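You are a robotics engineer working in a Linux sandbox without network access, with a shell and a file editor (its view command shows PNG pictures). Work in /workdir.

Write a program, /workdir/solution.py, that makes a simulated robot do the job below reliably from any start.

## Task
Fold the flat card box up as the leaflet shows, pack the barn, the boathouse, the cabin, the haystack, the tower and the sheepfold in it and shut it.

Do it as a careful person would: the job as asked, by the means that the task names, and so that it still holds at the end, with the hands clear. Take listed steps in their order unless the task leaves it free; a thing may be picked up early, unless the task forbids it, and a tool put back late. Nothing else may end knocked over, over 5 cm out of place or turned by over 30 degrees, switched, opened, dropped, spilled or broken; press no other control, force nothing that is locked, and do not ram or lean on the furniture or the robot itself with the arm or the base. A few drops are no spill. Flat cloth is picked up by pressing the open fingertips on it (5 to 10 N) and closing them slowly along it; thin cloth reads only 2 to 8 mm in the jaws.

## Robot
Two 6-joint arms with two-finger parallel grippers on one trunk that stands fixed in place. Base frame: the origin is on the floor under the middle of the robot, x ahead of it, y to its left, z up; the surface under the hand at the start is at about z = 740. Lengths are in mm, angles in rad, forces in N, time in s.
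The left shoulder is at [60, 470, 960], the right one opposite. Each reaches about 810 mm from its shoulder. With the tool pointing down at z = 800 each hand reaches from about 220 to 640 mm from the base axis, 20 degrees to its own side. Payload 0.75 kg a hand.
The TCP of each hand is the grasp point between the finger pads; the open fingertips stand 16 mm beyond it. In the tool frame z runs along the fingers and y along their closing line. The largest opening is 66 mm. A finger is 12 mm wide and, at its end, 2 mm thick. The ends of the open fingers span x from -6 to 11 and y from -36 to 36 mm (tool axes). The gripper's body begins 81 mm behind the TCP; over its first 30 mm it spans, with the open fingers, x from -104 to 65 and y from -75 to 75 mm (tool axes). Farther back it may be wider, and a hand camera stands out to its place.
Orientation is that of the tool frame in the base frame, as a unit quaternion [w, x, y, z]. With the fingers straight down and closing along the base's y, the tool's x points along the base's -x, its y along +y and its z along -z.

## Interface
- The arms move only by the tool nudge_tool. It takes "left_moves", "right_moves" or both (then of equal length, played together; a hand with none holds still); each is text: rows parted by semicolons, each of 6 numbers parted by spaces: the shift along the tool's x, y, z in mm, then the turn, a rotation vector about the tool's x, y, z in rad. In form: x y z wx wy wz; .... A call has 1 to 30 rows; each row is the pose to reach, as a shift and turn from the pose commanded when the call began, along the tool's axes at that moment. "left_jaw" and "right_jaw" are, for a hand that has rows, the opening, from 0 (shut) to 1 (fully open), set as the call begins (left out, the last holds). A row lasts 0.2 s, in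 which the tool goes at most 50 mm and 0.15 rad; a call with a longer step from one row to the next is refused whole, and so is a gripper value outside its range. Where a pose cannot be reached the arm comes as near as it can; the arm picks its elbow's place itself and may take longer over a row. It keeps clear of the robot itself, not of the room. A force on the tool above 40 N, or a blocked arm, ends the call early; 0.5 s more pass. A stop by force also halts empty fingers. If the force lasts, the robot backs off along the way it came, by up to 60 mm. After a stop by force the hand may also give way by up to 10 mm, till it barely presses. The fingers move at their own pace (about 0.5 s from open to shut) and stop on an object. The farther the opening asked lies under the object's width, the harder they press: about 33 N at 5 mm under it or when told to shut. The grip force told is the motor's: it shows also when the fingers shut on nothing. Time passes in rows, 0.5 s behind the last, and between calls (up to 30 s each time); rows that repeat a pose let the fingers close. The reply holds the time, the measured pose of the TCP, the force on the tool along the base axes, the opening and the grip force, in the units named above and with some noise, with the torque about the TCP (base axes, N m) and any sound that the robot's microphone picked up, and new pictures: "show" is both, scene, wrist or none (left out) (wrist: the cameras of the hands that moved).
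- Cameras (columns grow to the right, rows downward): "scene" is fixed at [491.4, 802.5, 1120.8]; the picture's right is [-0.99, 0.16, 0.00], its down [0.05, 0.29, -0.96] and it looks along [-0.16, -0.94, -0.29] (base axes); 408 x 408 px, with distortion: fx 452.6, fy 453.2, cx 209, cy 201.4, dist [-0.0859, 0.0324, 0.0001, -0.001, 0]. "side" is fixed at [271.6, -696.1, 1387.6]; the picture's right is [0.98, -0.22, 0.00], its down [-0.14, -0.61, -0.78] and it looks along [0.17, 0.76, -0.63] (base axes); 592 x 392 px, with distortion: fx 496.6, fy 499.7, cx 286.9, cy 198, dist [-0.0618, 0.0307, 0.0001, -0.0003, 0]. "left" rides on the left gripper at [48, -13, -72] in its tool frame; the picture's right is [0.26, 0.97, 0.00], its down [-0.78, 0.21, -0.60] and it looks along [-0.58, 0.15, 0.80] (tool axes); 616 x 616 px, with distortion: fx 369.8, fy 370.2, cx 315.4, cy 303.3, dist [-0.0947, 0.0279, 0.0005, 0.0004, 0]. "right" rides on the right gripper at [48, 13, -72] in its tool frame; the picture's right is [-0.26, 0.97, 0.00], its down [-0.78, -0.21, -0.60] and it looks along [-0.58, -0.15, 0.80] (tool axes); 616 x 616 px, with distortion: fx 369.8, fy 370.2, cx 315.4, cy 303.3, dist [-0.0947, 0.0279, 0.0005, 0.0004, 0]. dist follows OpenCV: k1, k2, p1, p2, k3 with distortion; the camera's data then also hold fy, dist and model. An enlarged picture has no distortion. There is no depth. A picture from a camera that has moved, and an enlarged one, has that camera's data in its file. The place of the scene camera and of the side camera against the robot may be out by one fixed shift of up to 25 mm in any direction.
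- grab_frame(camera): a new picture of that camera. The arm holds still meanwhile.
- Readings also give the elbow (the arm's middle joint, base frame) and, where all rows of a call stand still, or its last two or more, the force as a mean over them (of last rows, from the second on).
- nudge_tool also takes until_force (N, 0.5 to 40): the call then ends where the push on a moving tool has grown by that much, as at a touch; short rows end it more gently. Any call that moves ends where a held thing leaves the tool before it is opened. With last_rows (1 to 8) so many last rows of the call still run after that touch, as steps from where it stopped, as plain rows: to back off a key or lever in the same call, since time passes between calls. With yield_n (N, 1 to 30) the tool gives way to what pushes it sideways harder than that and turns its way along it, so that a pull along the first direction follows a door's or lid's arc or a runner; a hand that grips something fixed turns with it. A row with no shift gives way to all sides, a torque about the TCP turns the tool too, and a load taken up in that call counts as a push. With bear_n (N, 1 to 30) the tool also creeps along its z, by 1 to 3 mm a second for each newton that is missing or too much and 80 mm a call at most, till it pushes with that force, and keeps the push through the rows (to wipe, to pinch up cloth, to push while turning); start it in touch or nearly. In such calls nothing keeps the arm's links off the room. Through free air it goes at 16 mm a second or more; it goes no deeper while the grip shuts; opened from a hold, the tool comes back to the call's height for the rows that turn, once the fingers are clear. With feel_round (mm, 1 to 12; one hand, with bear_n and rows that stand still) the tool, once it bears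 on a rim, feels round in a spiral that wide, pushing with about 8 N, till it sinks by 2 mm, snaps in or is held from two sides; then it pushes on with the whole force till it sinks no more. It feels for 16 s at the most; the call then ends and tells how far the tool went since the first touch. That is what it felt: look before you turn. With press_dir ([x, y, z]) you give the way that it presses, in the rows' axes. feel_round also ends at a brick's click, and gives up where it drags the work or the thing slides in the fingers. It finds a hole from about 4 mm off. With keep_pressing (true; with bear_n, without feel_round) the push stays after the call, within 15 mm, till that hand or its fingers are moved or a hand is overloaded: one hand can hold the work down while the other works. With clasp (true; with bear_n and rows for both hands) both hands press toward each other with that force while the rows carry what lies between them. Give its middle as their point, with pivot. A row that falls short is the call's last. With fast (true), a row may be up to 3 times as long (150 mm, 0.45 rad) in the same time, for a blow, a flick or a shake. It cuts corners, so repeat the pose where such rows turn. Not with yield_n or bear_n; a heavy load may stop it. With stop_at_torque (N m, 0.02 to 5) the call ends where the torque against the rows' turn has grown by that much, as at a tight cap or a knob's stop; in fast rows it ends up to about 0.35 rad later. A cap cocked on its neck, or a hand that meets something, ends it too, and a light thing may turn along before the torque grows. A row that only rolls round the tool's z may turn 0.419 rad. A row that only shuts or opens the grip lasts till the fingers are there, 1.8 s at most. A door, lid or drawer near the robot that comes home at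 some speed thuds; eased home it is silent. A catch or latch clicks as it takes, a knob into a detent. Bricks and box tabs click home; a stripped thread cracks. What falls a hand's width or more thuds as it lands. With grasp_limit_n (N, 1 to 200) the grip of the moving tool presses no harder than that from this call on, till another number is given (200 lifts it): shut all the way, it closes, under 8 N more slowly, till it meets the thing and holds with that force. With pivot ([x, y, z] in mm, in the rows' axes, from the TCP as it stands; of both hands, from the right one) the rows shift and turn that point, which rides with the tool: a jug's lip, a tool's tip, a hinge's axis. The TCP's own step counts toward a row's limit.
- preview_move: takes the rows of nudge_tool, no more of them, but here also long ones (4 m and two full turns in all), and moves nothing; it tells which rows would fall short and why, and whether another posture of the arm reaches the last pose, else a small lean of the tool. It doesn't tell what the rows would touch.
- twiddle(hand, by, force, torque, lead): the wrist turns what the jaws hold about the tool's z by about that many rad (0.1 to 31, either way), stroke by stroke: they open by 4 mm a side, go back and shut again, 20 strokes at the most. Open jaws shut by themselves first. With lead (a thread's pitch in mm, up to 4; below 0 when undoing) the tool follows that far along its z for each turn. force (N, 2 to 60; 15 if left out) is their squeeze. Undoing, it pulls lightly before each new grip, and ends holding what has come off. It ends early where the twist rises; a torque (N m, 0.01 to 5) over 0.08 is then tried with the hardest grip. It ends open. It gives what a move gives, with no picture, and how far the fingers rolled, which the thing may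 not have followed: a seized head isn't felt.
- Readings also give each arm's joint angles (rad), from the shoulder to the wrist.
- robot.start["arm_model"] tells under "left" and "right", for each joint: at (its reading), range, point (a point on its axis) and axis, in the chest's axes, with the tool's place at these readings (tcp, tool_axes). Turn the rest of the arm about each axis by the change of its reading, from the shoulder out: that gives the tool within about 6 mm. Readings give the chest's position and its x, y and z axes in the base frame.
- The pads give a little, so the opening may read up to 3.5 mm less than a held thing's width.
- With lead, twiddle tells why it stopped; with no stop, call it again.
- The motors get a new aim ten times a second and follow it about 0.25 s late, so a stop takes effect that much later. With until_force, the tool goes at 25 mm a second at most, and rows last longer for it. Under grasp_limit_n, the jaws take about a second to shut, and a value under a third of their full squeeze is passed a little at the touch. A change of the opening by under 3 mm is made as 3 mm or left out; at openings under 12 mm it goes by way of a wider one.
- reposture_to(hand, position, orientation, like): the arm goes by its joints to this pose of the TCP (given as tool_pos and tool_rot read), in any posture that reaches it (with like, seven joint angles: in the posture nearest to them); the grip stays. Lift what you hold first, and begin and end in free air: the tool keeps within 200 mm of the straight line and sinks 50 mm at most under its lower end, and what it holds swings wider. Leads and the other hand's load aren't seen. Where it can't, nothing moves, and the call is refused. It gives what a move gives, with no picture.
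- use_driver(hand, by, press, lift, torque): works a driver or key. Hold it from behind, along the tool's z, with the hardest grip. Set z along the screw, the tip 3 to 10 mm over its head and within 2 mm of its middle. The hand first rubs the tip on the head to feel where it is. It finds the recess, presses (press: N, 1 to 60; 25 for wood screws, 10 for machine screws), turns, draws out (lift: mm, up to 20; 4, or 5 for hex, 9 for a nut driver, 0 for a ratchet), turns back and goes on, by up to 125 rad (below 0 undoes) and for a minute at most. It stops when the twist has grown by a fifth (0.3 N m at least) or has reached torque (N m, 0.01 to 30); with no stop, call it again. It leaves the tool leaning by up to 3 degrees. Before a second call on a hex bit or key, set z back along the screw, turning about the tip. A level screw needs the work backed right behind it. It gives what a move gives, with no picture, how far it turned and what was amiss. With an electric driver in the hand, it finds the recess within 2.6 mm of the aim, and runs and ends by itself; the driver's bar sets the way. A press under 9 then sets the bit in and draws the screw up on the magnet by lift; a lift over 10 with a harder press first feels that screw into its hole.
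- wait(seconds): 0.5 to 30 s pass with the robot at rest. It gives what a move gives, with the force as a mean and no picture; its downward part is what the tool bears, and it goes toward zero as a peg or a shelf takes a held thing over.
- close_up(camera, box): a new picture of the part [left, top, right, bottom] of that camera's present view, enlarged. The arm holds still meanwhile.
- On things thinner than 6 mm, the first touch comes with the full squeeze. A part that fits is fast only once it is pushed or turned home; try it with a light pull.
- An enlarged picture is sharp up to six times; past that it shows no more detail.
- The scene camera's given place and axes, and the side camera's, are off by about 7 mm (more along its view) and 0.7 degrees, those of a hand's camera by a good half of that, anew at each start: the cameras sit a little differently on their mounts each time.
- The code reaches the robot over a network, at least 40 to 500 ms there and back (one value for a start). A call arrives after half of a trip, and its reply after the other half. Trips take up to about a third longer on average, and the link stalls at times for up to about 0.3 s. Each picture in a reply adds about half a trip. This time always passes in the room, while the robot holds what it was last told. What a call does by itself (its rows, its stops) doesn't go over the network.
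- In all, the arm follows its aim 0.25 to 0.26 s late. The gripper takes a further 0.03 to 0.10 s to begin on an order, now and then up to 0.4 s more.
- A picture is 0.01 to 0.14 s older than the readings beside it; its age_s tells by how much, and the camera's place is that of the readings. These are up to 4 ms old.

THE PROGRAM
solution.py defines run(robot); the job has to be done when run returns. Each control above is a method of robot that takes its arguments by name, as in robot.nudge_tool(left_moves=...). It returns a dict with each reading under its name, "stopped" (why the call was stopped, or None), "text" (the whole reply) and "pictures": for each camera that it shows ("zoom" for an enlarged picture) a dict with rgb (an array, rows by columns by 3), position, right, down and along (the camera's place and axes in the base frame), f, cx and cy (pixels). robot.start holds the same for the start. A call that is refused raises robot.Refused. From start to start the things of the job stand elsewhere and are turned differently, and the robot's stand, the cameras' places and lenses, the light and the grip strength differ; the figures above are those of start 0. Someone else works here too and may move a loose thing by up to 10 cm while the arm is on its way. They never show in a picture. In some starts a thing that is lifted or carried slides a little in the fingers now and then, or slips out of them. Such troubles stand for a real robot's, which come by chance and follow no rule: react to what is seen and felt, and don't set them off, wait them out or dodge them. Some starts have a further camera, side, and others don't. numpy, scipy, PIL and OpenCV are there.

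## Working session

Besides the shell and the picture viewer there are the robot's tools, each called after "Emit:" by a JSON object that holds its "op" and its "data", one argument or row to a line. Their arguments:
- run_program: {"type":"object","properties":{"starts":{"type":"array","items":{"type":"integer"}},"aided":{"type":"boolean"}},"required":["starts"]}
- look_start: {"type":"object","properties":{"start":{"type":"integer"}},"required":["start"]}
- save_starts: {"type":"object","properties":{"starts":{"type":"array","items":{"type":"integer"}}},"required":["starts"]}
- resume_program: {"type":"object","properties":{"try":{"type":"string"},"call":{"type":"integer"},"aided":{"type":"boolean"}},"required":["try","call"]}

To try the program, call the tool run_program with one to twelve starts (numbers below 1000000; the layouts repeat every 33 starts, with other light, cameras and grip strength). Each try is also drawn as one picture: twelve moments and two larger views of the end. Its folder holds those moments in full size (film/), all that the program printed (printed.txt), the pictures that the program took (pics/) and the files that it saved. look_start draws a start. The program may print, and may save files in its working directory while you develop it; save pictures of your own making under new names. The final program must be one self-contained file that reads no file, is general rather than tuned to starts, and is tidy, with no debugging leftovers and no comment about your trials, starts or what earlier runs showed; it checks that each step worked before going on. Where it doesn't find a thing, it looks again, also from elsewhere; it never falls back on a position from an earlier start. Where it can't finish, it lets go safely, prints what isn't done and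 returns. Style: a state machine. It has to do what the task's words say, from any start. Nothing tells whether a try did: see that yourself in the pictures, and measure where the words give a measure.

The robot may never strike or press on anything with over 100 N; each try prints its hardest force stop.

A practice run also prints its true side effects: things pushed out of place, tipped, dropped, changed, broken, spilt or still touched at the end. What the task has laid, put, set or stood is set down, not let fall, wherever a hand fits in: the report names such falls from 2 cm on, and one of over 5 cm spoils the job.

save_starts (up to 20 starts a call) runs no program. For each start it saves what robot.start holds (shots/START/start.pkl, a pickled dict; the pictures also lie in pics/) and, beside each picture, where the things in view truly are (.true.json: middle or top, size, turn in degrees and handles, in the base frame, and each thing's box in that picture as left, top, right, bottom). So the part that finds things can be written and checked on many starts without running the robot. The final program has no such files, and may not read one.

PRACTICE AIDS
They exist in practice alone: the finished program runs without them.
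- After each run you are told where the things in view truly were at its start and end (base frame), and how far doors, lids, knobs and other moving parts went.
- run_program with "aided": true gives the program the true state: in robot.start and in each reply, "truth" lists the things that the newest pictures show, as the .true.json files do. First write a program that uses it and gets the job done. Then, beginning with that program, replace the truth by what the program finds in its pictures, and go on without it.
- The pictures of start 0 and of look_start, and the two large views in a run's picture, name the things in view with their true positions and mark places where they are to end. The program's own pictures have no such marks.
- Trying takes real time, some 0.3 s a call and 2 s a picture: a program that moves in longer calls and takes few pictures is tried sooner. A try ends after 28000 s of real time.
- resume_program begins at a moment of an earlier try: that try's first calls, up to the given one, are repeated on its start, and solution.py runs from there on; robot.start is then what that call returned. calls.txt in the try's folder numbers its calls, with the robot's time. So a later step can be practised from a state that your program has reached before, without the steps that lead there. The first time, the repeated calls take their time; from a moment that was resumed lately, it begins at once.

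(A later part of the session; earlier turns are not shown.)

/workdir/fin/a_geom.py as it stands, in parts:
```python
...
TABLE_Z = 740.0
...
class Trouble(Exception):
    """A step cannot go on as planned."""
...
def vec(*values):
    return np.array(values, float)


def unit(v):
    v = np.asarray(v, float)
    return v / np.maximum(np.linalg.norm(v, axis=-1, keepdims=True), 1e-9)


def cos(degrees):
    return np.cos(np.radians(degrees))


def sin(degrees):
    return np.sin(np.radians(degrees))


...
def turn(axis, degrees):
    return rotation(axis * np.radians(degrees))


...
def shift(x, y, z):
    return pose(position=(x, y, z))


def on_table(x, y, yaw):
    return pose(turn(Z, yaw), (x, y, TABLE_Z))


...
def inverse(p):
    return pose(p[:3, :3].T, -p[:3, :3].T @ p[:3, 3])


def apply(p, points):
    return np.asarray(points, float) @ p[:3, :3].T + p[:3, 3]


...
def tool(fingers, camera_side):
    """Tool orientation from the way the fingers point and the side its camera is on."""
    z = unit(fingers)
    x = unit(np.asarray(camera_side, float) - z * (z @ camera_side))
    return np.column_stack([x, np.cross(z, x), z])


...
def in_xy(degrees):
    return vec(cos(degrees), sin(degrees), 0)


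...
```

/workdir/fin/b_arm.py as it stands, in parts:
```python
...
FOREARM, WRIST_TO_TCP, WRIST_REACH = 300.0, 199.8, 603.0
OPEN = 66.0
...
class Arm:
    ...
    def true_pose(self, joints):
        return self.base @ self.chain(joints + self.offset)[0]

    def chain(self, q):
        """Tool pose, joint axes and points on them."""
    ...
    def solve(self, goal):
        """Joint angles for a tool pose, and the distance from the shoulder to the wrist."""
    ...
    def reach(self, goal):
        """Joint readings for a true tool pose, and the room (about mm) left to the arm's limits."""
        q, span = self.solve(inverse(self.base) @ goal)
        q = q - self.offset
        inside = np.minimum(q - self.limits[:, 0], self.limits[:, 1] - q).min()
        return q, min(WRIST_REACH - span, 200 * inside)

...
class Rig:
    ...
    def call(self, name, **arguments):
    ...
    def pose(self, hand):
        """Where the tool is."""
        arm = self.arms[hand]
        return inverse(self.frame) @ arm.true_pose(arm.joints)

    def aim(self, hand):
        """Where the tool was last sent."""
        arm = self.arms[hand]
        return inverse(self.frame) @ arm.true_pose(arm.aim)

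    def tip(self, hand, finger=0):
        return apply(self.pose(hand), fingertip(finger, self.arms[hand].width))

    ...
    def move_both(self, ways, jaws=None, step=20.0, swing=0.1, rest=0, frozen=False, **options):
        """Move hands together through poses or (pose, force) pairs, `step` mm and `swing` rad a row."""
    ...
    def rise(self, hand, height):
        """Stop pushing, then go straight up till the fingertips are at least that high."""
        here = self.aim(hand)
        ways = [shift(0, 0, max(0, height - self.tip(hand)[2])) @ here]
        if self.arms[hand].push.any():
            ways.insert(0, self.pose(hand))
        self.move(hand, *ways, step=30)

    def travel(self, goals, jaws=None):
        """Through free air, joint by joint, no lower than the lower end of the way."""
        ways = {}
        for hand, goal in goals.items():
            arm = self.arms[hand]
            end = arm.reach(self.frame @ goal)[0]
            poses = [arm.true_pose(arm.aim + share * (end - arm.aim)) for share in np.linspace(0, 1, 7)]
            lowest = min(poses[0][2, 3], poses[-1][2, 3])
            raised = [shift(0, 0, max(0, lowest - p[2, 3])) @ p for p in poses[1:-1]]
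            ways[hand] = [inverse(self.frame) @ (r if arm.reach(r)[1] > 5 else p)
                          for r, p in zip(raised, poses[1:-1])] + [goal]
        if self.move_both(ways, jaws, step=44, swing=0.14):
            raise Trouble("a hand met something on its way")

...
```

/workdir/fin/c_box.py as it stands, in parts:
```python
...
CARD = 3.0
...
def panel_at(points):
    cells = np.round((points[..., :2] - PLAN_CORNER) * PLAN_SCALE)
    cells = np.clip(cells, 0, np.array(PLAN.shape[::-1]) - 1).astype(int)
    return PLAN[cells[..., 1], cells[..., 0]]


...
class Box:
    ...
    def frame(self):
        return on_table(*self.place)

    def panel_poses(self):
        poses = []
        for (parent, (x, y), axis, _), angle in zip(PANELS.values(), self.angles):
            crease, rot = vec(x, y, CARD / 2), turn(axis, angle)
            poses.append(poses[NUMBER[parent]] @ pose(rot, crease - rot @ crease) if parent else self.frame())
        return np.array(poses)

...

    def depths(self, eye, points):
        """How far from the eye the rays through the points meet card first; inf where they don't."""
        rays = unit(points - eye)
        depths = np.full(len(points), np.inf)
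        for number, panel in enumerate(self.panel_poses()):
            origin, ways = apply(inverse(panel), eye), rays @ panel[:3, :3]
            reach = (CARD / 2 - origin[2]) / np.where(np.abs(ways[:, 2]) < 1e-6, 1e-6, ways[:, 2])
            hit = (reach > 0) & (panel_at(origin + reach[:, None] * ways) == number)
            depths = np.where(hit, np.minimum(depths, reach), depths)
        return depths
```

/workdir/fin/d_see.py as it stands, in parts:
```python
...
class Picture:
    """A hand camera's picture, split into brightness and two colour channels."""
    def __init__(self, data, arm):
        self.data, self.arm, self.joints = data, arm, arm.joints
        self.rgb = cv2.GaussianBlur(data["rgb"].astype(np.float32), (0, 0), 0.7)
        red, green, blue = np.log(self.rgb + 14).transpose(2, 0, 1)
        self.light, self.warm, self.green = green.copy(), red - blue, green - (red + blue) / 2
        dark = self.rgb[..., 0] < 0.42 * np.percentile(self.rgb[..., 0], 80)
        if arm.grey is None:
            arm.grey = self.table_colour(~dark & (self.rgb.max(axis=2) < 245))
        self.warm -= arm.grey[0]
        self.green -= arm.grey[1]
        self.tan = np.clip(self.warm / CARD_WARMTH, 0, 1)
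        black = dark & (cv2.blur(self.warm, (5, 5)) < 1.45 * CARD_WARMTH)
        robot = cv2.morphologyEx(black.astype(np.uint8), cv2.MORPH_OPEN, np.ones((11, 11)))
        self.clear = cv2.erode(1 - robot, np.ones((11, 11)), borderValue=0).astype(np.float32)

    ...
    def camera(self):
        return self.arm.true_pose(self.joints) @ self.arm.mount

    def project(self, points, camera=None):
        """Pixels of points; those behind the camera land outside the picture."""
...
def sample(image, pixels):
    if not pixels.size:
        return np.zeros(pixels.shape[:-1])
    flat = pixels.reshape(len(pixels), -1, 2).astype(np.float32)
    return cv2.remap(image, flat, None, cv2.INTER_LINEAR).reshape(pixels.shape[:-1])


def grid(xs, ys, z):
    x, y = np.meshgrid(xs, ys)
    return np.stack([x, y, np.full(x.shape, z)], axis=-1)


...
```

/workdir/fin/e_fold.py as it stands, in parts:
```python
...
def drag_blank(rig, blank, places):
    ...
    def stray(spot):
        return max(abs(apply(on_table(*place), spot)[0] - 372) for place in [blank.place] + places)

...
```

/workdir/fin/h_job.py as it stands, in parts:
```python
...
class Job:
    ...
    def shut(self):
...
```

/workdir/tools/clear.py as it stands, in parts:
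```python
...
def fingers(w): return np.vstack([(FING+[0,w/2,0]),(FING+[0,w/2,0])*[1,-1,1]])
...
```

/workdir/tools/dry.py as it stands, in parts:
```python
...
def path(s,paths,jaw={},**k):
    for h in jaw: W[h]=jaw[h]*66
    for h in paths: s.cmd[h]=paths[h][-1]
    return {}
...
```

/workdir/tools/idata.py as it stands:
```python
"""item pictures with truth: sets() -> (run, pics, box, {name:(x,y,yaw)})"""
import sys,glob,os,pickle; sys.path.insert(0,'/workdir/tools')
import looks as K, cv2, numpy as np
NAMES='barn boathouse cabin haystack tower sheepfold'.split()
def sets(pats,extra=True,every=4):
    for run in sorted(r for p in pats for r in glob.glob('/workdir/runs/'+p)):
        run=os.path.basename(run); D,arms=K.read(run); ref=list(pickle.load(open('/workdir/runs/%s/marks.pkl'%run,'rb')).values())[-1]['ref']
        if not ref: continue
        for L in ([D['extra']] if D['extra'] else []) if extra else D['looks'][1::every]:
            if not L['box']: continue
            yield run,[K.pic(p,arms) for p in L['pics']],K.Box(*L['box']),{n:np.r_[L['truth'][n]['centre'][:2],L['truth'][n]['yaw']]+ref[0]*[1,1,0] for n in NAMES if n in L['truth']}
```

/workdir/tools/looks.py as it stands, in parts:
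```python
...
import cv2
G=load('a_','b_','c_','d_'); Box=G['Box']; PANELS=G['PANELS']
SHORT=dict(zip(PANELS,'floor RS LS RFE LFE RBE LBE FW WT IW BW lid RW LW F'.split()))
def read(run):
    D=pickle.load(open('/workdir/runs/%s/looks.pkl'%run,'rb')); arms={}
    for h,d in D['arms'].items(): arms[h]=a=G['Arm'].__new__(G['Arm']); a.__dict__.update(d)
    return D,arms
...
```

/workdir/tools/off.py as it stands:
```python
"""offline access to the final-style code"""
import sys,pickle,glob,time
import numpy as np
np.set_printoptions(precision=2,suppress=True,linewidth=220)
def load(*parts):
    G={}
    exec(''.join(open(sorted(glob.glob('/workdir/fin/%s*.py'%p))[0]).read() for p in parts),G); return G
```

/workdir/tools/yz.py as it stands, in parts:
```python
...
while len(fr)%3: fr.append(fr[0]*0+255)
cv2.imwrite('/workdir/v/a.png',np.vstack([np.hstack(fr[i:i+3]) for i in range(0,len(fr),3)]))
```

```bash
cd /workdir && cat > fin/f_things.py <<'E'


# ------------------------------------------------------------------------- the things to pack

# Sizes, and colours as (warm, green, light) against the table.  A thing's place is (x, y, yaw) in the base frame.
Thing = namedtuple("Thing", "length width height eaves colours")
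THINGS = {
    "barn": Thing(38, 24, 24, 14, [(1.15, -0.3, -0.9), (0.9, -0.24, -1.4)]),
    "boathouse": Thing(34, 22, 24, 14, [(-0.66, -0.04, -0.6), (-0.4, -0.04, -1.1)]),
    "cabin": Thing(28, 20, 22, 13, [(0.05, 0.35, -0.55), (0.15, 0.27, -1.0)]),
    "haystack": Thing(28, 28, 24, 24, [(1.05, 0.37, 0.1), (1.15, 0.33, -0.6)]),
    "tower": Thing(30, 24, 22, 22, [(-0.02, -0.06, -0.8), (0.1, -0.06, -1.5)]),
    "sheepfold": Thing(34, 24, 17, 17, [(0.14, 0.01, -0.4), (0.26, 0.01, -0.9)]),
}
BACKGROUNDS = {
    "table": [(0, 0, 0), (0, 0, -0.3)],
    "card": [(0.42, 0.04, 0.1), (0.55, 0.05, -0.3), (0.68, 0.05, -0.8)],
    "paper": [(0.06, 0, 0.4)],
}


def corners_of(name):
    length, width, height, eaves, _ = THINGS[name]
    if length == width:
        return np.array([length / 2 * in_xy(a) + z * Z for a in range(0, 360, 30) for z in (0, height)])
    return np.array([(x * length / 2, y * width / 2, z) for x in (-1, 1)
                     for y, z in ((-1, 0), (1, 0), (-1, eaves), (1, eaves), (0, height))])


def likenesses(picture):
    """For each thing and background, how much each pixel has its colour (0 to 1)."""
    grey = (np.abs(picture.warm) < 0.06) & (np.abs(picture.green) < 0.03) & (picture.clear > 0)
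    level = np.percentile(picture.light[grey if grey.any() else ...], 40)
    scale = np.float32([1, 3, 0.55])
    pixels = cv2.GaussianBlur(np.dstack([picture.warm, picture.green, picture.light - level]), (0, 0), 1) * scale
    colours = {**{name: thing.colours for name, thing in THINGS.items()}, **BACKGROUNDS}
    near = {name: sum(1 / (0.003 + np.sum((pixels - np.float32(c) * scale) ** 2, axis=2)) ** 2 for c in shades)
            for name, shades in colours.items()}
    total = sum(near.values())
    shares = {name: (value / total).astype(np.float32) for name, value in near.items()}
    shares["tower"] += 0.5 * shares["barn"]         # it has a red foot
    return shares


class Survey:
    """What some pictures show of the table round the box and of the box's floor."""

    def __init__(self, box):
        self.box, self.pictures, self.shares = box, [], []
        self.xs, self.ys = np.arange(220, 860, 4.0), np.arange(-480, 440, 4.0)
        self.views = []

    def add(self, pictures):
        for picture in pictures:
            self.pictures.append(picture)
            self.shares.append(likenesses(picture))
            self.views.append(self.view(picture, grid(self.xs, self.ys, TABLE_Z + 11)))
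        return self

    def view(self, picture, points):
        """Pixels of a grid of points, and weights that grow with nearness and are 0 where a point is hidden."""
        eye = picture.camera()[:3, 3]
        pixels, distance = picture.project(points), np.linalg.norm(points - eye, axis=2)
        unhidden = self.box.depths(eye, points.reshape(-1, 3)).reshape(distance.shape) > distance
        weights = sample(picture.clear, pixels) * unhidden * (eye[2] - TABLE_Z) * 300 / distance ** 2
        return pixels, weights.astype(np.float32)

    def spots(self, name):
        """Where the thing's colour forms a spot of about its size, the likeliest first."""
        total = weight = 0
        for shares, (pixels, weights) in zip(self.shares, self.views):
            like = sample(shares[name], pixels) * (weights > 0)
            weights = cv2.blur(weights, (5, 5))
            total = total + weights * (cv2.blur(like, (5, 5)) - cv2.blur(like, (17, 17)))
            weight = weight + weights
        scores = (total / (weight + 0.3)).astype(np.float32)
        rows, columns = np.nonzero((scores >= cv2.dilate(scores, np.ones((9, 9)))) & (scores > 0.1))
        return [vec(self.xs[columns[i]], self.ys[rows[i]]) for i in np.argsort(-scores[rows, columns])[:5]]

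    def match(self, name, near):
        """The place near a point where the thing's outline fits best, and how well (0 to 1)."""
        thing, half, leeway = THINGS[name], 42, 14
        middle = vec(*near[:2], TABLE_Z + CARD * self.box.holds(near) + thing.height / 2)
        steps = np.arange(-half - leeway, half + leeway + 1)
        patches = []
        for picture, shares in zip(self.pictures, self.shares):
            pixels, weights = self.view(picture, middle + grid(steps, steps, 0))
            if weights[half:-half, half:-half].any():
                patches.append((picture.camera()[:3, 3] - middle, sample(shares[name], pixels) * weights, weights))
        best = (None, 0)
        for yaw in range(0, 180, 6 if thing.length > thing.width else 180) if patches else []:
            corners = corners_of(name) @ turn(Z, yaw).T - thing.height / 2 * Z
            total = weight = 0
            for eye, like, weights in patches:
                cast = eye + (corners - eye) * eye[2] / (eye[2] - corners[:, 2:])
                inside = np.zeros((2 * half + 1,) * 2, np.float32)
                cv2.fillConvexPoly(inside, cv2.convexHull(np.int32(16 * (cast[:, :2] + half))), 1, shift=4)
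                ring = cv2.dilate(inside, np.ones((11, 11))) - inside
                total = total + cv2.matchTemplate(like, inside / inside.sum() - ring / ring.sum(), cv2.TM_CCORR)
                weight = weight + cv2.matchTemplate(weights, inside / inside.sum(), cv2.TM_CCORR)
            _, quality, _, cell = cv2.minMaxLoc(total / (np.maximum(weight, 0.8 * weight.max()) + 0.15))
            if quality > best[1]:
                best = vec(*(middle[:2] + cell - leeway), yaw), quality
        return best

    def find(self):
        """The places of the things that show; of two that claim one place, the better fit has it."""
        fits = [(*self.match(name, spot), name) for name in THINGS for spot in self.spots(name)]
        places = {}
        for place, quality, name in sorted(fits, key=lambda fit: -fit[1]):
            if quality > 0.25 and name not in places and all(
                    np.linalg.norm((place - other)[:2]) > 15 for other in places.values()):
                places[name] = place
        return places
E
python3 - <<'E'
s=open('/workdir/fin/c_box.py').read()
s=s.replace('''    def panel_poses(self):''','''    def holds(self, place):
        """Whether a place is over the floor, between the walls."""
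        return bool(np.all(np.abs(apply(inverse(self.frame()), (*place[:2], 0))[:2]) < (75, 66)))

    def panel_poses(self):''')
open('/workdir/fin/c_box.py','w').write(s)
s=open('/workdir/fin/d_see.py').read()
s=s.replace('''        robot = cv2.morphologyEx(black.astype(np.uint8), cv2.MORPH_OPEN, np.ones((11, 11)))
''','''        black = cv2.morphologyEx(black.astype(np.uint8), cv2.MORPH_OPEN, np.ones((11, 11)))
        _, patches, sizes, _ = cv2.connectedComponentsWithStats(black)
        robot = black * (sizes[patches, cv2.CC_STAT_AREA] > 6000)
''')
open('/workdir/fin/d_see.py','w').write(s)
s=open('/workdir/tools/looks.py').read()
s=s.replace("load('a_','b_','c_','d_')","load('a_','b_','c_','d_','f_')")
open('/workdir/tools/looks.py','w').write(s)
E
cat > tools/evi.py <<'E'
import sys,time; sys.path.insert(0,'/workdir/tools')
from idata import *
G=K.G; np.set_printoptions(precision=0,suppress=True,linewidth=200)
def ev(tag,P,box,T):
    t0=time.process_time(); S=G['Survey'](box).add(P); out=[]
    for n in NAMES:
        F=[S.match(n,s) for s in S.spots(n)]; t=T.get(n)
        ok=[f for f in F if f[0] is not None and t is not None and np.linalg.norm((f[0]-t)[:2])<12]; bad=[f for f in F if f[0] is not None and not any(f is o for o in ok)]
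        s=n[:3]+' '
        if ok: p,q=max(ok,key=lambda f:f[1]); s+='%.2f %.0fmm %+.0f'%(q,np.linalg.norm((p-t)[:2]),((p-t)[2]+90)%180-90 if n!='haystack' else 0)
        else: s+='--' if t is not None else '??'
        if bad:
            p,q=max(bad,key=lambda f:f[1]); who=[m[:3] for m in T if np.linalg.norm((p-T[m])[:2])<18]
            if q>0.2: s+=' !%.2f%s'%(q,who[0] if who else p[:2])
        out.append(s)
    print(tag,' | '.join(out),'%.0fs'%(time.process_time()-t0))
if __name__=='__main__':
    for run,P,box,T in sets(sys.argv[1].split(',')):
        for k in (4,8): ev(run[-2:]+' %d'%k,P[:k],box,T)
    if len(sys.argv)>2:
        for run,P,box,T in sets(sys.argv[2].split(','),False,30): ev(run[-2:]+' L',P,box,T)
E
python3 tools/evi.py '063_*' '063_*,056_*'
```

```text
17 4 bar 0.69 2mm -1 | boa 0.68 3mm -1 | cab 0.30 7mm +67 | hay 0.54 7mm +0 | tow 0.66 2mm +3 !0.28bar | she 0.40 7mm +4 !0.44[323. 332.] 3s
17 8 bar 0.74 2mm -1 | boa 0.70 2mm -1 | cab 0.59 3mm +1 | hay 0.57 3mm +0 | tow 0.68 3mm -3 !0.28bar | she 0.51 5mm -2 !0.44[323. 332.] 6s
28 4 bar 0.75 4mm +0 !0.30[ 558. -488.] | boa 0.66 2mm +3 | cab 0.70 4mm +4 | hay 0.52 2mm +0 | tow 0.65 2mm -9 !0.29bar | she 0.57 1mm -1 !0.41[331. 323.] 4s
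28 8 bar 0.77 4mm +0 !0.25[ 557. -488.] | boa 0.71 2mm -3 | cab 0.73 5mm -2 | hay 0.55 2mm +0 | tow 0.68 2mm -3 !0.30bar | she 0.58 1mm -1 !0.41[331. 323.] 7s
t7 4 bar 0.71 1mm +1 !0.34[ 516. -443.] | boa 0.73 1mm +1 | cab 0.71 2mm -2 | hay 0.51 1mm +0 | tow 0.70 1mm +0 !0.28bar | she 0.53 2mm +3 !0.46[374. 268.] 4s
t7 8 bar 0.72 1mm +1 !0.28[ 516. -444.] | boa 0.72 1mm +1 | cab 0.72 2mm +4 | hay 0.52 1mm +0 | tow 0.71 1mm +0 !0.29bar | she 0.58 1mm -3 !0.46[374. 268.] 7s
t0 L bar 0.68 2mm +7 | boa 0.57 3mm -7 | cab 0.55 2mm +3 | hay 0.49 2mm +0 | tow 0.52 2mm -17 !0.31bar | she -- !0.27[ 842. -239.] 2s
11 L bar 0.70 3mm -1 | boa 0.54 2mm -1 | cab 0.66 3mm +3 | hay 0.50 3mm +0 | tow 0.58 3mm -4 !0.29bar | she 0.49 3mm -3 !0.55[253. 171.] 1s
15 L bar 0.65 2mm -2 !0.34[ 507. -452.] | boa 0.59 2mm +2 | cab 0.66 3mm +3 | hay 0.49 3mm +0 | tow 0.48 1mm -3 !0.25bar | she 0.52 3mm +1 !0.53[441. 311.] 2s
19 L bar 0.71 1mm -1 !0.32[ 535. -472.] | boa 0.50 5mm -7 | cab -- | hay 0.44 5mm +0 | tow 0.52 1mm -5 !0.30bar | she 0.47 3mm -1 !0.25[ 252. -143.] 2s
t9 L bar 0.66 5mm -4 !0.44[ 534. -399.] | boa 0.63 3mm -1 | cab 0.62 2mm +4 | hay 0.47 3mm +0 | tow 0.52 1mm -10 !0.27bar | she 0.53 5mm -5 !0.34[436. 361.] 2s
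16 L bar 0.56 3mm -6 !0.29[ 549. -494.] | boa 0.58 3mm +6 | cab 0.59 2mm -1 | hay 0.43 1mm +0 | tow 0.51 2mm +1 !0.23bar | she -- !0.40[382. 298.] 2s
17 L bar 0.63 1mm +5 | boa 0.70 1mm -1 | cab 0.58 4mm +5 | hay 0.44 6mm +0 | tow 0.58 3mm -9 !0.23bar | she -- !0.39[406. 326.] 2s
18 L bar 0.63 1mm +2 | boa 0.66 2mm +0 | cab 0.56 3mm -16 | hay 0.47 1mm +0 | tow -- !0.26bar | she 0.23 10mm +12 !0.39[437. 389.] 1s
28 L bar 0.61 4mm -6 | boa 0.65 2mm -3 | cab 0.51 4mm +10 | hay 0.48 2mm +0 | tow 0.55 1mm -9 !0.27bar | she 0.59 1mm -1 !0.39[391. 305.] 2s
31 L bar 0.65 2mm +4 !0.30[ 549. -480.] | boa 0.57 5mm +3 | cab 0.55 2mm +1 | hay 0.44 3mm +0 | tow 0.59 0mm -2 !0.26bar | she -- !0.38[ 260. -134.] 2s
t7 L bar 0.64 1mm -5 !0.28[ 553. -478.] | boa 0.68 2mm +0 | cab 0.53 2mm +4 | hay 0.45 3mm +0 | tow -- !0.28bar | she 0.52 3mm +3 !0.38[381. 342.] 2s
```

```bash
cd /workdir && cat > /tmp/fp.py <<'E'
import sys; sys.path.insert(0,'/workdir/tools')
from idata import *
G=K.G; rows=[]
def crop(p,c,pl=None,n=None):
    u=p.project(np.r_[c[:2],750]); r=int(370*40/np.linalg.norm(p.camera()[:3,3]-np.r_[c[:2],750])); f=160/(2*r)
    M=np.float32([[f,0,80-f*u[0]],[0,f,80-f*u[1]]]); im=cv2.warpAffine(p.data['rgb'][...,::-1].copy(),M,(160,160),flags=cv2.INTER_CUBIC)
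    if n: cv2.polylines(im,[cv2.convexHull(np.int32((p.project(G['apply'](G['on_table'](*pl),G['corners_of'](n)))-u)*f+80))],1,(255,255,255))
    return im
for run,P,box,T in sets(['063_*']):
    S=G['Survey'](box).add(P); F=[S.match('sheepfold',s) for s in S.spots('sheepfold')]; F=[f for f in F if f[1]>0.3 and np.linalg.norm((f[0]-T['sheepfold'])[:2])>15]
    def best(c,k): return sorted(P,key=lambda p:-S.view(p,np.r_[c[:2],750.].reshape(1,1,3))[1][0,0])[:k]
    row=[crop(p,F[0][0]) for p in best(F[0][0],2)]; f=S.find()
    for n,k in (('haystack',3),('sheepfold',2),('tower',1)): pl=S.match(n,T[n])[0]; row+=[crop(p,pl,pl,n) for p in best(pl,k)]
    rows.append(np.hstack(row))
cv2.imwrite('/workdir/v/a.png',np.vstack(rows))
E
python3 /tmp/fp.py
```

```text
(no output)
```

View /workdir/v/a.png

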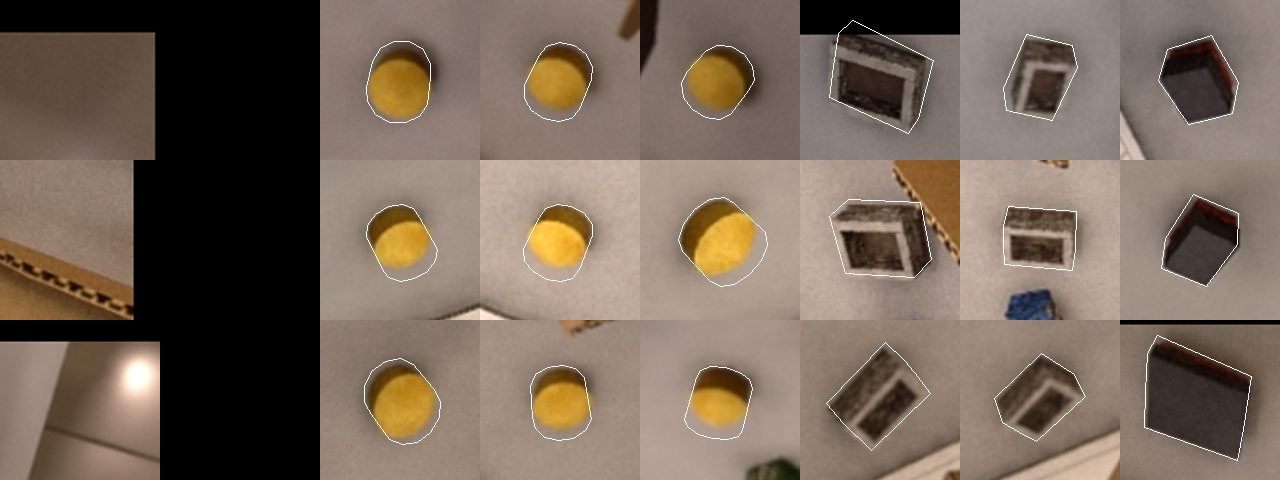

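```bash
cd /workdir && python3 - <<'E'
s=open('fin/f_things.py').read()
s=s.replace('Thing(28, 28, 24, 24,','Thing(28, 28, 24, 14,')
s=s.replace('for a in range(0, 360, 30) for z in (0, height)])','for a in range(0, 360, 30) for z in (0, eaves)] + [height * Z])')
s=s.replace('''            total = weight = 0
            for eye, like, weights in patches:''','''            sums = 0
            for eye, like, weights in patches:''')
a=s.index('                total = total + cv2.matchTemplate(like'); b=s.index('            if quality > best[1]')
s=s[:a]+'''                sums = sums + np.array([cv2.matchTemplate(image, shape / shape.sum(), cv2.TM_CCORR)
                                        for shape in (inside, ring) for image in (like, weights)])
            within = sums[0] / (np.maximum(sums[1], 0.8 * sums[1].max()) + 0.05)
            _, quality, _, cell = cv2.minMaxLoc(within - (sums[2] + 0.05) / (sums[3] + 0.05))
'''+s[b:]
s=s.replace('''    shares["tower"] += 0.5 * shares["barn"]         # it has a red foot
''','''    variance = cv2.blur(picture.light ** 2, (9, 9)) - cv2.blur(picture.light, (9, 9)) ** 2
    shares["sheepfold"] *= np.clip(variance / 0.06 ** 2, 0, 1)      # it is of rough stone
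    shares["tower"] += 0.5 * shares["barn"]                         # it has a red foot
''')
open('fin/f_things.py','w').write(s)
E
python3 tools/evi.py '063_*' '063_*,056_*' | cut -c1-200; python3 tools/evl.py '063_start[12]*' 2>&1 | tail -8 | cut -c1-200
```

```text
17 4 bar 0.70 2mm -1 | boa 0.69 3mm -1 | cab 0.27 7mm +67 | hay 0.69 7mm +0 | tow 0.67 2mm +3 !0.26bar | she 0.39 7mm +4 !0.39[ 475. -456.] 5s
17 8 bar 0.74 2mm -1 | boa 0.70 2mm -1 | cab 0.59 3mm +1 | hay 0.72 4mm +0 | tow 0.69 3mm -3 !0.28bar | she 0.51 5mm -2 !0.32[ 475. -457.] 9s
28 4 bar 0.77 4mm +0 !0.27[ 558. -488.] | boa 0.68 2mm +3 | cab 0.72 4mm +4 | hay 0.70 3mm +0 | tow 0.66 2mm -9 !0.27bar | she 0.56 1mm -1 !0.28[ 480. -398.] 5s
28 8 bar 0.78 4mm +0 !0.21[ 557. -488.] | boa 0.71 2mm -3 | cab 0.74 5mm -2 | hay 0.73 3mm +0 | tow 0.68 2mm -3 !0.29bar | she 0.58 1mm -1 !0.27[ 479. -399.] 10s
t7 4 bar 0.71 1mm +1 !0.24[ 523. -447.] | boa 0.76 1mm +1 | cab 0.72 2mm -2 | hay 0.65 2mm +0 | tow 0.71 1mm +0 !0.25bar | she 0.54 2mm +3 !0.34[385. 269.] 5s
t7 8 bar 0.73 1mm +1 !0.21[ 515. -443.] | boa 0.73 1mm +1 | cab 0.73 2mm +4 | hay 0.66 1mm +0 | tow 0.72 1mm +0 !0.28bar | she 0.59 1mm -3 !0.34[385. 269.] 11s
t0 L bar 0.70 2mm +7 | boa 0.58 3mm -7 | cab 0.56 2mm +3 | hay 0.64 2mm +0 | tow 0.53 2mm -17 !0.28bar | she -- 3s
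11 L bar 0.73 3mm -1 | boa 0.54 2mm -1 | cab 0.68 3mm +3 | hay 0.66 3mm +0 | tow 0.59 3mm -4 !0.26bar | she 0.49 3mm -3 !0.22[686.  97.] 2s
15 L bar 0.67 2mm -2 !0.23[ 506. -451.] | boa 0.60 2mm +2 | cab 0.68 3mm +3 | hay 0.61 1mm +0 | tow 0.48 1mm -3 !0.21bar | she 0.52 3mm +1 !0.27[825. 294.] 3s
19 L bar 0.73 1mm -1 | boa 0.50 5mm -7 | cab -- | hay 0.59 5mm +0 | tow 0.52 1mm -5 !0.29bar | she 0.46 3mm -1 !0.25[830. 232.] 3s
t9 L bar 0.67 5mm -4 | boa 0.65 3mm -1 | cab 0.64 2mm +4 | hay 0.62 3mm +0 | tow 0.52 1mm -10 !0.23bar | she 0.53 5mm -5 3s
16 L bar 0.57 3mm -6 | boa 0.60 3mm +6 | cab 0.61 2mm -1 | hay 0.57 2mm +0 | tow 0.52 2mm +1 | she -- !0.21[ 511. -461.] 3s
17 L bar 0.65 1mm +5 | boa 0.71 1mm -1 | cab 0.58 4mm +5 | hay 0.59 6mm +0 | tow 0.60 3mm -9 | she -- 2s
18 L bar 0.64 1mm +2 | boa 0.66 2mm +0 | cab 0.55 3mm -16 | hay 0.64 1mm +0 | tow -- !0.22bar | she -- 2s
28 L bar 0.63 4mm -6 | boa 0.66 2mm -3 | cab 0.51 4mm +10 | hay 0.66 3mm +0 | tow 0.55 1mm -9 !0.22bar | she 0.59 1mm -1 2s
31 L bar 0.65 2mm +4 | boa 0.59 5mm +3 | cab 0.52 2mm +1 | hay 0.60 3mm +0 | tow 0.60 0mm -2 !0.23bar | she -- !0.20[ 260. -126.] 2s
t7 L bar 0.66 1mm -5 | boa 0.71 2mm +0 | cab 0.54 2mm +4 | hay 0.59 3mm +0 | tow -- !0.24bar | she 0.52 3mm +3 2s
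start28 9 back_ears q0.89 1.0s RFE 80/90 LFE 81/90 
start28 10 back_wall q0.85 0.6s RFE 79/90 LFE 80/90 LBE 89/92 
start28 11 wings q0.82 0.9s RFE 79/90 LFE 80/90 LBE 89/92 WT 97/94 IW 84/86 
start28 12 wings q0.85 0.9s RFE 78/90 LFE 81/90 WT 97/94 
start28 13 flap q0.85 0.8s RFE 76/90 LFE 81/90 WT 97/94 IW 84/86 
start28 14 flap q0.85 0.3s RFE 82/90 LFE 82/90 WT 96/93 IW 84/86 
start28 15 pack q0.86 0.3s RFE 82/90 LFE 83/90 WT 96/93 
start28 16 shut q0.85 1.7s RFE 83/90 LFE 85/90 WT 97/94 F 95/85 
```

```bash
cd /workdir && for s in 31 18 7 28 16 17; do echo "== $s"; grep -v "^  q 0.[89]" runs/063_start$s/o.txt | grep -v STOP | head -19 | tail -15| cut -c1-50 | sed 's/ c[0-9]* t[0-9]*//' | tr -d '\n' | sed 's/  box//g; s/  */ /g'; echo; done; for s in 7 28; do grep -A1 "^wings\|^roll" runs/063_start$s/o.txt | grep -c STOP;  grep "RW" runs/063_start$s/o.txt | head -4 | sed 's/\] \[.*RW/ RW/'; done
```

```text
== 31
measure1 [389.7 -23.2 8.2] [0. 0. 0.] left_side1 [392.1 -25.1 9. ] [ 0.4 0.1 -0.2] LS 94= right_side1 [347.6 -25.9 4.5] [-0.1 0.3 -0.7] LS 93= right_side2 [343.2 -26.6 2.9] [-0.5 0.6 -0.3] LS 93= right_side3e "solution.py", line 878, in fold_side rig.travel({"right": at(59 * out + 110 * Z)}, ~~~~~~~~~~^^^^^^^^^^^^^^^^^^^^^^^^^^^^^^^^^^^^ File "solution.py", line 380, in travel if self.move_both(ways, jaws, step=44, swing=0 ~~~~~~~~~~~~~~^^^^^^^^^^^^^^^^^^^^^^^^^^^^^
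== 18
measure1 [393. -24.4 10.2] [0. 0. 0.] left_side1 [390.5 -23.6 5.8] [-0.5 -1.3 -0.3] left_side2 [391.8 -19.4 8. ] [-0.2 -0. -0.1] LS 94= right_side1 [346.5 -24.8 4.3] [-0.5 -0.5 0.1] LS 93= right_side2 [342.6 -24.9 2.5] [-0.5 -0.5 -0.7] LS 93= right_side3e "solution.py", line 878, in fold_side rig.travel({"right": at(59 * out + 110 * Z)}, ~~~~~~~~~~^^^^^^^^^^^^^^^^^^^^^^^^^^^^^^^^^^^^ File "solution.py", line 380, in travel
== 7
measure1 [382.1 -22.6 2.7] [0. 0. 0.] left_side1 [383.7 -23.8 3.1] [-0.4 -0.2 0.5] LS 95= right_side1 [341.6 -24.7 1.8] [-0.5 -0.1 0.2] LS 94= right_side2 [343.1 -27.7 1.3] [-1. -0.1 0.7] RS 96 Lfront_ears1 [378.3 -25.9 0.8] [-0.9 -0.3 0.1] RS 96 Lfront_ears2 [379.2 -27.1 0.8] [-0.9 -0.5 0.1] RS 86 Lfront_ears3 [380. -27.8 0.8] [-0.1 -0.2 0.1] RS 86 Lfront_ears4
== 28
measure1 [387.4 -75.3 3.9] [0. 0. 0.] left_side1 [389. -78.5 4.4] [-0.4 -0.2 -0.5] LS 93= right_side1 [343. -70.5 1.9] [ 0.7 -0.2 0.1] LS 93= right_side2 [343.2 -73.2 1.2] [-0.2 0.1 -0.7] RS 96 Lfront_ears1 [376.7 -71.1 1.2] [ 0.4 -0.8 -0.7] RS 95 Lfront_ears2 [377.4 -73.3 1.1] [ 0. -0.9 -0.8] RS 87 Lfront_ears3 [379.2 -75.4 1.1] [-0.2 -1.1 -0.8] RS 88 Lfront_ears4
== 16
measure1 [388.8 -74.9 6. ] [0. 0. 0.] left_side1 [389.5 -73.8 7.4] [-0.3 0.1 0.4] LS 94= right_side1 [346.1 -69.2 4.2] [ 0.4 -0.2 0.2] LS 97/9right_side2 [342. -68.3 2.6] [ 0.2 -0.4 0.6] LS 97/9right_side3 [342.9 -71.2 1.1] [ 0.1 -0.3 0.1] RS 96 Lfront_ears1 [377. -69. 1.] [ 0.3 -0. 0.1] RS 96 LS 9front_ears2 [377.1 -68.5 1.2] [ 0.4 -0.6 0.2] RS 86 Lfront_ears3
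== 17
measure1 [406.8 -78.4 13.1] [0. 0. 0.] left_side1 [395.9 -65.5 8.1] [ 0.1 -0.1 -0. ] left_side2 [398.3 -67.2 8.9] [ 0.5 0.2 -0.2] LS 94= right_side1 [346.9 -67.6 4.8] [ 0.1 0.7 -0.3] LS 94= right_side2 [340.7 -69.5 2.8] [-0.1 0.8 0.7] LS 94= right_side3 [342.8 -70.5 2.4] [0. 0.9 0.3] RS 96= LS front_ears1 [378.4 -69.3 1.5] [0.6 0.1 0.4] RS 96 LS 9front_ears2
3
  box [377.8 -37.1   2.9 RW 93
  box [385.9 -37.5  -2.2 RW 94 LW 86=
  box [385.8 -39.2  -1.9 RW 94 LW 96=
  box [385.8 -39.2  -1.9 RW 94 LW 96=
3
  box [380.7 -81.4   1.8 RW 93
  box [383.7 -81.4  -0.3 RW 94 LW 95=
  box [383.7 -81.4  -0.3 RW 94 LW 95=
  box [383.5 -80.6  -0.3 RW 93= LW 95= F 59=
```

```bash
cd /workdir && python3 - <<'E'
s=open('fin/b_arm.py').read()
a=s.index('    def travel(self')
s=s[:a]+'''    def within_reach(self, hand, goal):
        """The pose, drawn towards the shoulder as far as it has to be."""
        arm, goal = self.arms[hand], self.frame @ goal
        for _ in range(60):
            if arm.solve(inverse(arm.base) @ goal)[1] < WRIST_REACH - 6:
                break
            goal = shift(*5 * unit((arm.shoulder - goal[:3, 3]) * [1, 1, 0])) @ goal
        return inverse(self.frame) @ goal

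    def route(self, hand, start, goal, count=6):
        """Poses on a way that goes joint by joint, no lower than its lower end."""
        arm = self.arms[hand]
        first, last = (arm.reach(self.frame @ p)[0] for p in (start, goal))
        poses = [inverse(self.frame) @ arm.true_pose(first + (last - first) * i / count) for i in range(1, count)]
        raised = [shift(0, 0, max(0, min(start[2, 3], goal[2, 3]) - p[2, 3])) @ p for p in poses]
        return [r if arm.reach(self.frame @ r)[1] > 5 else p for r, p in zip(raised, poses)] + [goal]

    def travel(self, goals, jaws=None):
        """Through free air, to the goals or to poses near them in reach."""
        ways = {hand: self.route(hand, self.aim(hand), self.within_reach(hand, goal)) for hand, goal in goals.items()}
        if self.move_both(ways, jaws, step=44, swing=0.14):
            raise Trouble("a hand met something on its way")

    def viewpoint(self, hand, rot, target, distance):
        """The tool pose from which the camera sees the target clear of the fingers."""
        mount = self.arms[hand].mount
        return pose(rot, np.asarray(target, float) - rot @ (mount[:3, 3] + distance * unit(mount[:3, 2] - 0.4 * mount[:3, 1])))

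    def snapshots(self, hands):
        reply = self.call("nudge_tool", show="wrist", **{hand + "_moves": "0 0 0 0 0 0" for hand in hands})
        return [Picture(reply["pictures"][hand], self.arms[hand]) for hand in hands]

    def photograph(self, views):
        """Take the hands to their views, each (orientation, target, distance), for a picture each."""
        self.travel({hand: self.viewpoint(hand, *view) for hand, view in views.items()}, dict.fromkeys(views, OPEN))
        return self.snapshots(views)
'''
s=s.replace('''        ways = [shift(0, 0, max(0, height - self.tip(hand)[2])) @ here]''','''        ways = [self.within_reach(hand, shift(0, 0, max(0, height - self.tip(hand)[2])) @ here)]''')
open('fin/b_arm.py','w').write(s)

s=open('fin/c_box.py').read()
s=s.replace('''    def depths(self''','''    def walls(self):
        """Points all over the panels, apart from the floor, in the base frame."""
        points = grid(np.arange(-130, 131, 3.0), np.arange(-181, 311, 3.0), CARD / 2).reshape(-1, 3)
        numbers = panel_at(points)
        return np.vstack([apply(p, points[numbers == i]) for i, p in enumerate(self.panel_poses()) if i])

    def depths(self''')
open('fin/c_box.py','w').write(s)

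s=open('fin/f_things.py').read()
s=s.replace('''if quality > 0.25 and name not in places''','''if quality > 0.42 and name not in places''')
s+='''
    def furniture(self, places):
        """Points of space that pictures show taken, and through which none shows the bare table.

        On the left the table ends, so only paper counts there, not the floor of the room.
        """
        points = np.vstack([grid(self.xs[::2], self.ys[::2], TABLE_Z + z).reshape(-1, 3) for z in range(12, 200, 12)])
        taken = np.zeros(len(points))
        for picture, shares in zip(self.pictures, self.shares):
            pixels = picture.project(points)
            paper = cv2.morphologyEx(shares["paper"], cv2.MORPH_CLOSE, np.ones((45, 45)))
            shown = (sample(picture.clear, pixels) > 0.5) & np.isinf(self.box.depths(picture.camera()[:3, 3], points))
            keep = ~(shown & (sample(cv2.blur(shares["table"], (5, 5)), pixels) > 0.7))
            taken += shown & ((sample(paper, pixels) > 0.5) | (points[:, 1] < self.box.place[1] - 120))
            points, taken = points[keep], taken[keep]
        points = points[taken >= 2]
        for x, y, _ in places.values():
            points = points[np.linalg.norm(points - (x, y, TABLE_Z + 12), axis=1) > 30]
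        return points[cKDTree(points).query_ball_point(points, 15, return_length=True) >= 6]


# ------------------------------------------------------------------------------------- packing
# All poses here are in the base frame.  Costs weigh what makes a grasp unsure against how close it comes to things.

GRIP_POINT = vec(2.5, 0, 10)
SLOTS = np.array([(x, y) for x in (-44, 0, 44) for y in (-22, 30)])

# The hand as balls (x, y, z, radius, the room they want), in the tool frame; the finger is the one at +y, shut.
FINGER_BALLS = np.array([(x, 1 + 0.24 * min(s, 52), 16 - s, 1 + 0.24 * min(s, 52), 2.5 + 0.07 * s)
                         for s in (1, 5, 10, 16, 24, 34, 48, 68) for x in np.linspace(-2.5 - 0.2 * s, 6 + 0.04 * s, 4)])
BODY_BALLS = np.array([(x, y, -88, 18, 10) for x in (-18, 8) for y in np.linspace(-61, 61, 6)]
                      + [(46, y, -82, 20, 10) for y in (-5, 5)] + [(0, 0, z, 40, 10) for z in (-125, -160, -200)]
                      + [(x, y, -112, 24, 10) for x in (-55, -78, -98) for y in (-8, 8)])

Grasp = namedtuple("Grasp", "cost name hand pose opening tilt")


def hull_points(name):
    corners = corners_of(name)
    return np.vstack([share * corners + (1 - share) * corner for corner in corners for share in (0.25, 0.5, 1)])


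def cheapest(options, rest_of_cost):
    """The option (cost, ...) that is cheapest with the rest of its cost, which is only worked out where it matters."""
    best = (np.inf, None)
    for cost, *option in sorted(options, key=lambda option: option[0]):
        if cost >= best[0]:
            break
        best = min(best, (cost + rest_of_cost(best[0] - cost, *option), option), key=lambda pair: pair[0])
    return best


class Planner:
    """Plans how one thing is picked up and set down, with all else in the way."""

    def __init__(self, rig, box, furniture, places, name):
        self.rig, self.box, self.name, self.place = rig, box, name, places[name]
        self.others = [place for other, place in places.items() if other != name]
        things = [apply(shift(0, 0, CARD * box.holds(place)) @ on_table(*place), hull_points(other))
                  for other, place in places.items() if other != name]
        self.obstacles = cKDTree(np.vstack([box.walls(), furniture, *things]))

    def cost(self, hand, poses, opening, limit=np.inf, load=np.zeros((0, 5))):
        """The cost of the worst of some poses: 25 where a ball touches; at the limit the rest is left out."""
        arm = self.rig.arms[hand]
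        finger = FINGER_BALLS + (0, opening / 2, 0, 0, 0)
        balls = np.vstack([finger, finger * (1, -1, 1, 1, 1), load, BODY_BALLS])
        radii, wanted = np.vstack([balls[:, 3:], [(35, 10)] * 4]).T
        worst = 0
        for goal in poses:
            q, room = arm.reach(goal)
            if room < 5 or worst >= limit:
                return np.inf
            elbow, wrist = arm.chain(q + arm.offset)[2][2:4]
            centres = np.vstack([apply(goal, balls[:, :3]), np.linspace(wrist, elbow, 7)[1:5]])
            stand = np.hypot(np.maximum(centres[:, 0] - 180, 0), np.maximum(centres[:, 2] - 833, 0))
            distance = np.minimum(self.obstacles.query(centres, distance_upper_bound=55)[0] - 1.5, stand)
            distance = np.minimum(distance, np.where(wanted >= 10, centres[:, 2] - TABLE_Z, np.inf))
            closeness = np.clip(1 - (distance - radii) / wanted, 0, 4).max()
            worst = max(worst, 25 * closeness ** 2 + 0.2 * max(0, 25 - room) + 8 * (q[4] < 0.2))
        return worst

    def grasp(self):
        """The best grasp: across or along the thing, tilted about the closing line, and skewed or rolled if it must be."""
        thing, (x, y, yaw) = THINGS[self.name], self.place
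        if thing.length > thing.width:
            ways = [(yaw + across + skew, size + 0.3 * abs(skew), 0.02 * skew ** 2 + 2 * (across % 180 == 0))
                    for across, size in zip((0, 90, 180, 270), (thing.length, thing.width) * 2)
                    for skew in (0, -13, 13, -25, 25)]
        else:
            ways = [(heading, thing.width, 0) for heading in range(0, 360, 15)]

        def pose_of(heading, tilt, roll):
            rot = tool(-Z, in_xy(heading + 90)) @ turn(Y, tilt) @ turn(X, roll)
            height = 3 + 6 * cos(tilt) + 5 * sin(abs(tilt)) + 20 * sin(abs(roll)) + CARD * self.box.holds(self.place)
            return pose(rot, vec(x, y, TABLE_Z + height) - rot @ GRIP_POINT)

        def rest_of_cost(limit, hand, opening, *angles):
            there = pose_of(*angles)
            poses = [there] + [there @ shift(0, 0, -back) for back in (20, 80)] + [shift(0, 0, up) @ there for up in (30, 70)]
            return self.cost(hand, poses, opening, limit)

        options = [(cost + 0.004 * tilt ** 2 + 0.04 * roll ** 2 + 4 * (play < 12) + (hand == "left"),
                    hand, size + play, heading, tilt, roll)
                   for hand in HANDS for heading, size, cost in ways for play in (16, 9)
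                   for tilt in range(-48, 49, 8) for roll in (0, -12, 12)]
        cost, option = cheapest(options, rest_of_cost)
        return option and Grasp(cost, self.name, option[0], pose_of(*option[2:]), option[1], option[3])

    def load(self, grasp):
        """The held thing as balls in the tool frame."""
        length, width, height, *_ = THINGS[self.name]
        middles = [((length - width) / 2 * end, 0, height / 2) for end in (-1, 1)]
        return np.array([(*p, width / 2 + 1, 6) for p in apply(inverse(grasp.pose) @ on_table(*self.place), middles)])

    def set_down(self, grasp):
        """The tool pose that stands the held thing on a free spot of the box's floor, and the spot."""
        corners = apply(inverse(grasp.pose) @ on_table(*self.place), corners_of(self.name))
        load, opening = self.load(grasp), self.rig.arms[grasp.hand].width + 10

        def pose_of(spot, heading, untilt):
            rot = turn(Z, heading) @ grasp.pose[:3, :3] @ turn(Y, untilt)
            turned = corners @ rot.T
            return pose(rot, vec(*(spot - turned.mean(axis=0))[:2], TABLE_Z + CARD + 0.5 - turned[:, 2].min()))

        def rest_of_cost(limit, *option):
            return self.cost(grasp.hand, [shift(0, 0, up) @ pose_of(*option) for up in (0, 25, 70)], opening, limit, load)

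        spots = [(np.linalg.norm(SLOTS - spot[:2], axis=1).min(), apply(self.box.frame(), spot))
                 for spot in grid(np.linspace(-44, 44, 9), np.linspace(-22, 30, 5), 0).reshape(-1, 3)]
        options = [(0.5 * off + 0.015 * untilt ** 2 + 0.01 * abs(heading), spot, heading, untilt)
                   for off, spot in spots if all(np.linalg.norm((spot - other)[:2]) > 30 for other in self.others)
                   for heading in range(-180, 180, 15) for untilt in range(-24, 25, 8) if abs(grasp.tilt + untilt) <= 40]
        cost, option = cheapest(options, rest_of_cost)
        if not option:
            raise Trouble(f"there is no room for the {self.name}")
        return pose_of(*option), option[0]

    def carry(self, grasp, end):
        """The lowest free way from the grasp to above the end pose."""
        def way(height):
            first, last = (self.rig.within_reach(grasp.hand, shift(0, 0, height) @ p) for p in (grasp.pose, end))
            return [first] + self.rig.route(grasp.hand, first, last, 14)

        def rest_of_cost(limit, height):
            return self.cost(grasp.hand, way(height), grasp.opening, limit, self.load(grasp))

        option = cheapest([(0.08 * height, height) for height in (70, 100, 130, 165, 200)], rest_of_cost)[1]
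        return way(*option or [200])
'''
open('fin/f_things.py','w').write(s)
E
cat > tools/evp.py <<'E'
"""plan the packing offline on recorded surveys"""
import sys,time; sys.path.insert(0,'/workdir/tools')
from idata import *
G=K.G; np.set_printoptions(precision=0,suppress=True,linewidth=200); ims=[]
def plan(arms,box,fur,places,quiet=False):
    rig=G['Rig'].__new__(G['Rig']); rig.arms=arms; rig.frame=np.eye(4); out=[]; places=dict(places)
    while True:
        t0=time.process_time(); Ps=[G['Planner'](rig,box,fur,places,n) for n in places if not box.holds(places[n])]
        if not Ps: break
        gs=[(p.grasp(),p) for p in Ps]; gs=[g for g in gs if g[0]]
        if not gs: out.append('NONE %s'%[(p.name,p.place) for p in Ps]); break
        g,p=min(gs,key=lambda g:g[0].cost); arms[g.hand].width=g.opening-16; end,spot=p.set_down(g); way=p.carry(g,end)
        c2=p.cost(g.hand,[G['shift'](0,0,u)@end for u in (0,25,70)],g.opening-6,np.inf,p.load(g)); c3=p.cost(g.hand,way,g.opening,np.inf,p.load(g))
        rel=G['inverse'](g.pose)@G['on_table'](*p.place); T=end@rel; places[g.name]=np.r_[spot[:2],G['yaw_of'](T)]
        out.append('%s%s %s c%.0f t%d |c%.0f u%.0f |c%.0f h%.0f %.0fs'%(g.name[:3],p.place[:2],g.hand[0],g.cost,g.tilt,c2,np.degrees(np.arccos(min(T[2,2],1))),c3,way[0][2,3]-g.pose[2,3],time.process_time()-t0))
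    return out
if __name__=='__main__':
  for run,P,box,T in sets(sys.argv[1].split(',')):
    S=G['Survey'](box).add(P); places=S.find(); t0=time.process_time(); fur=S.furniture(places); print(run,len(places),len(fur),'%.1fs'%(time.process_time()-t0))
    im=np.full((460,330,3),255,np.uint8)
    for q in sorted(fur.tolist()+box.walls()[::5].tolist(),key=lambda q:q[2]): h=int((q[2]-740)*1.25); cv2.circle(im,(int((q[0]-220)/2),int((440-q[1])/2)),2,(255-h,80,h),-1)
    for q in places.values(): cv2.circle(im,(int((q[0]-220)/2),int((440-q[1])/2)),7,(0,160,0),2)
    ims.append(im); print('\n'.join(plan({p.arm.name:p.arm for p in P},box,fur,places)))
  cv2.imwrite('/workdir/v/a.png',np.hstack(ims))
E
python3 tools/evp.py '063_*'
```

```text
Traceback (most recent call last):
  File "/workdir/tools/evp.py", line 19, in <module>
    S=G['Survey'](box).add(P); places=S.find(); t0=time.process_time(); fur=S.furniture(places); print(run,len(places),len(fur),'%.1fs'%(time.process_time()-t0))
                                                                            ~~~~~~~~~~~^^^^^^^^
  File "<string>", line 946, in furniture
  File "<string>", line 607, in sample
cv2.error: OpenCV(4.12.0) /io/opencv/modules/imgproc/src/imgwarp.cpp:1713: error: (-215:Assertion failed) dst.cols < SHRT_MAX && dst.rows < SHRT_MAX && src.cols < SHRT_MAX && src.rows < SHRT_MAX in function 'remap'
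```

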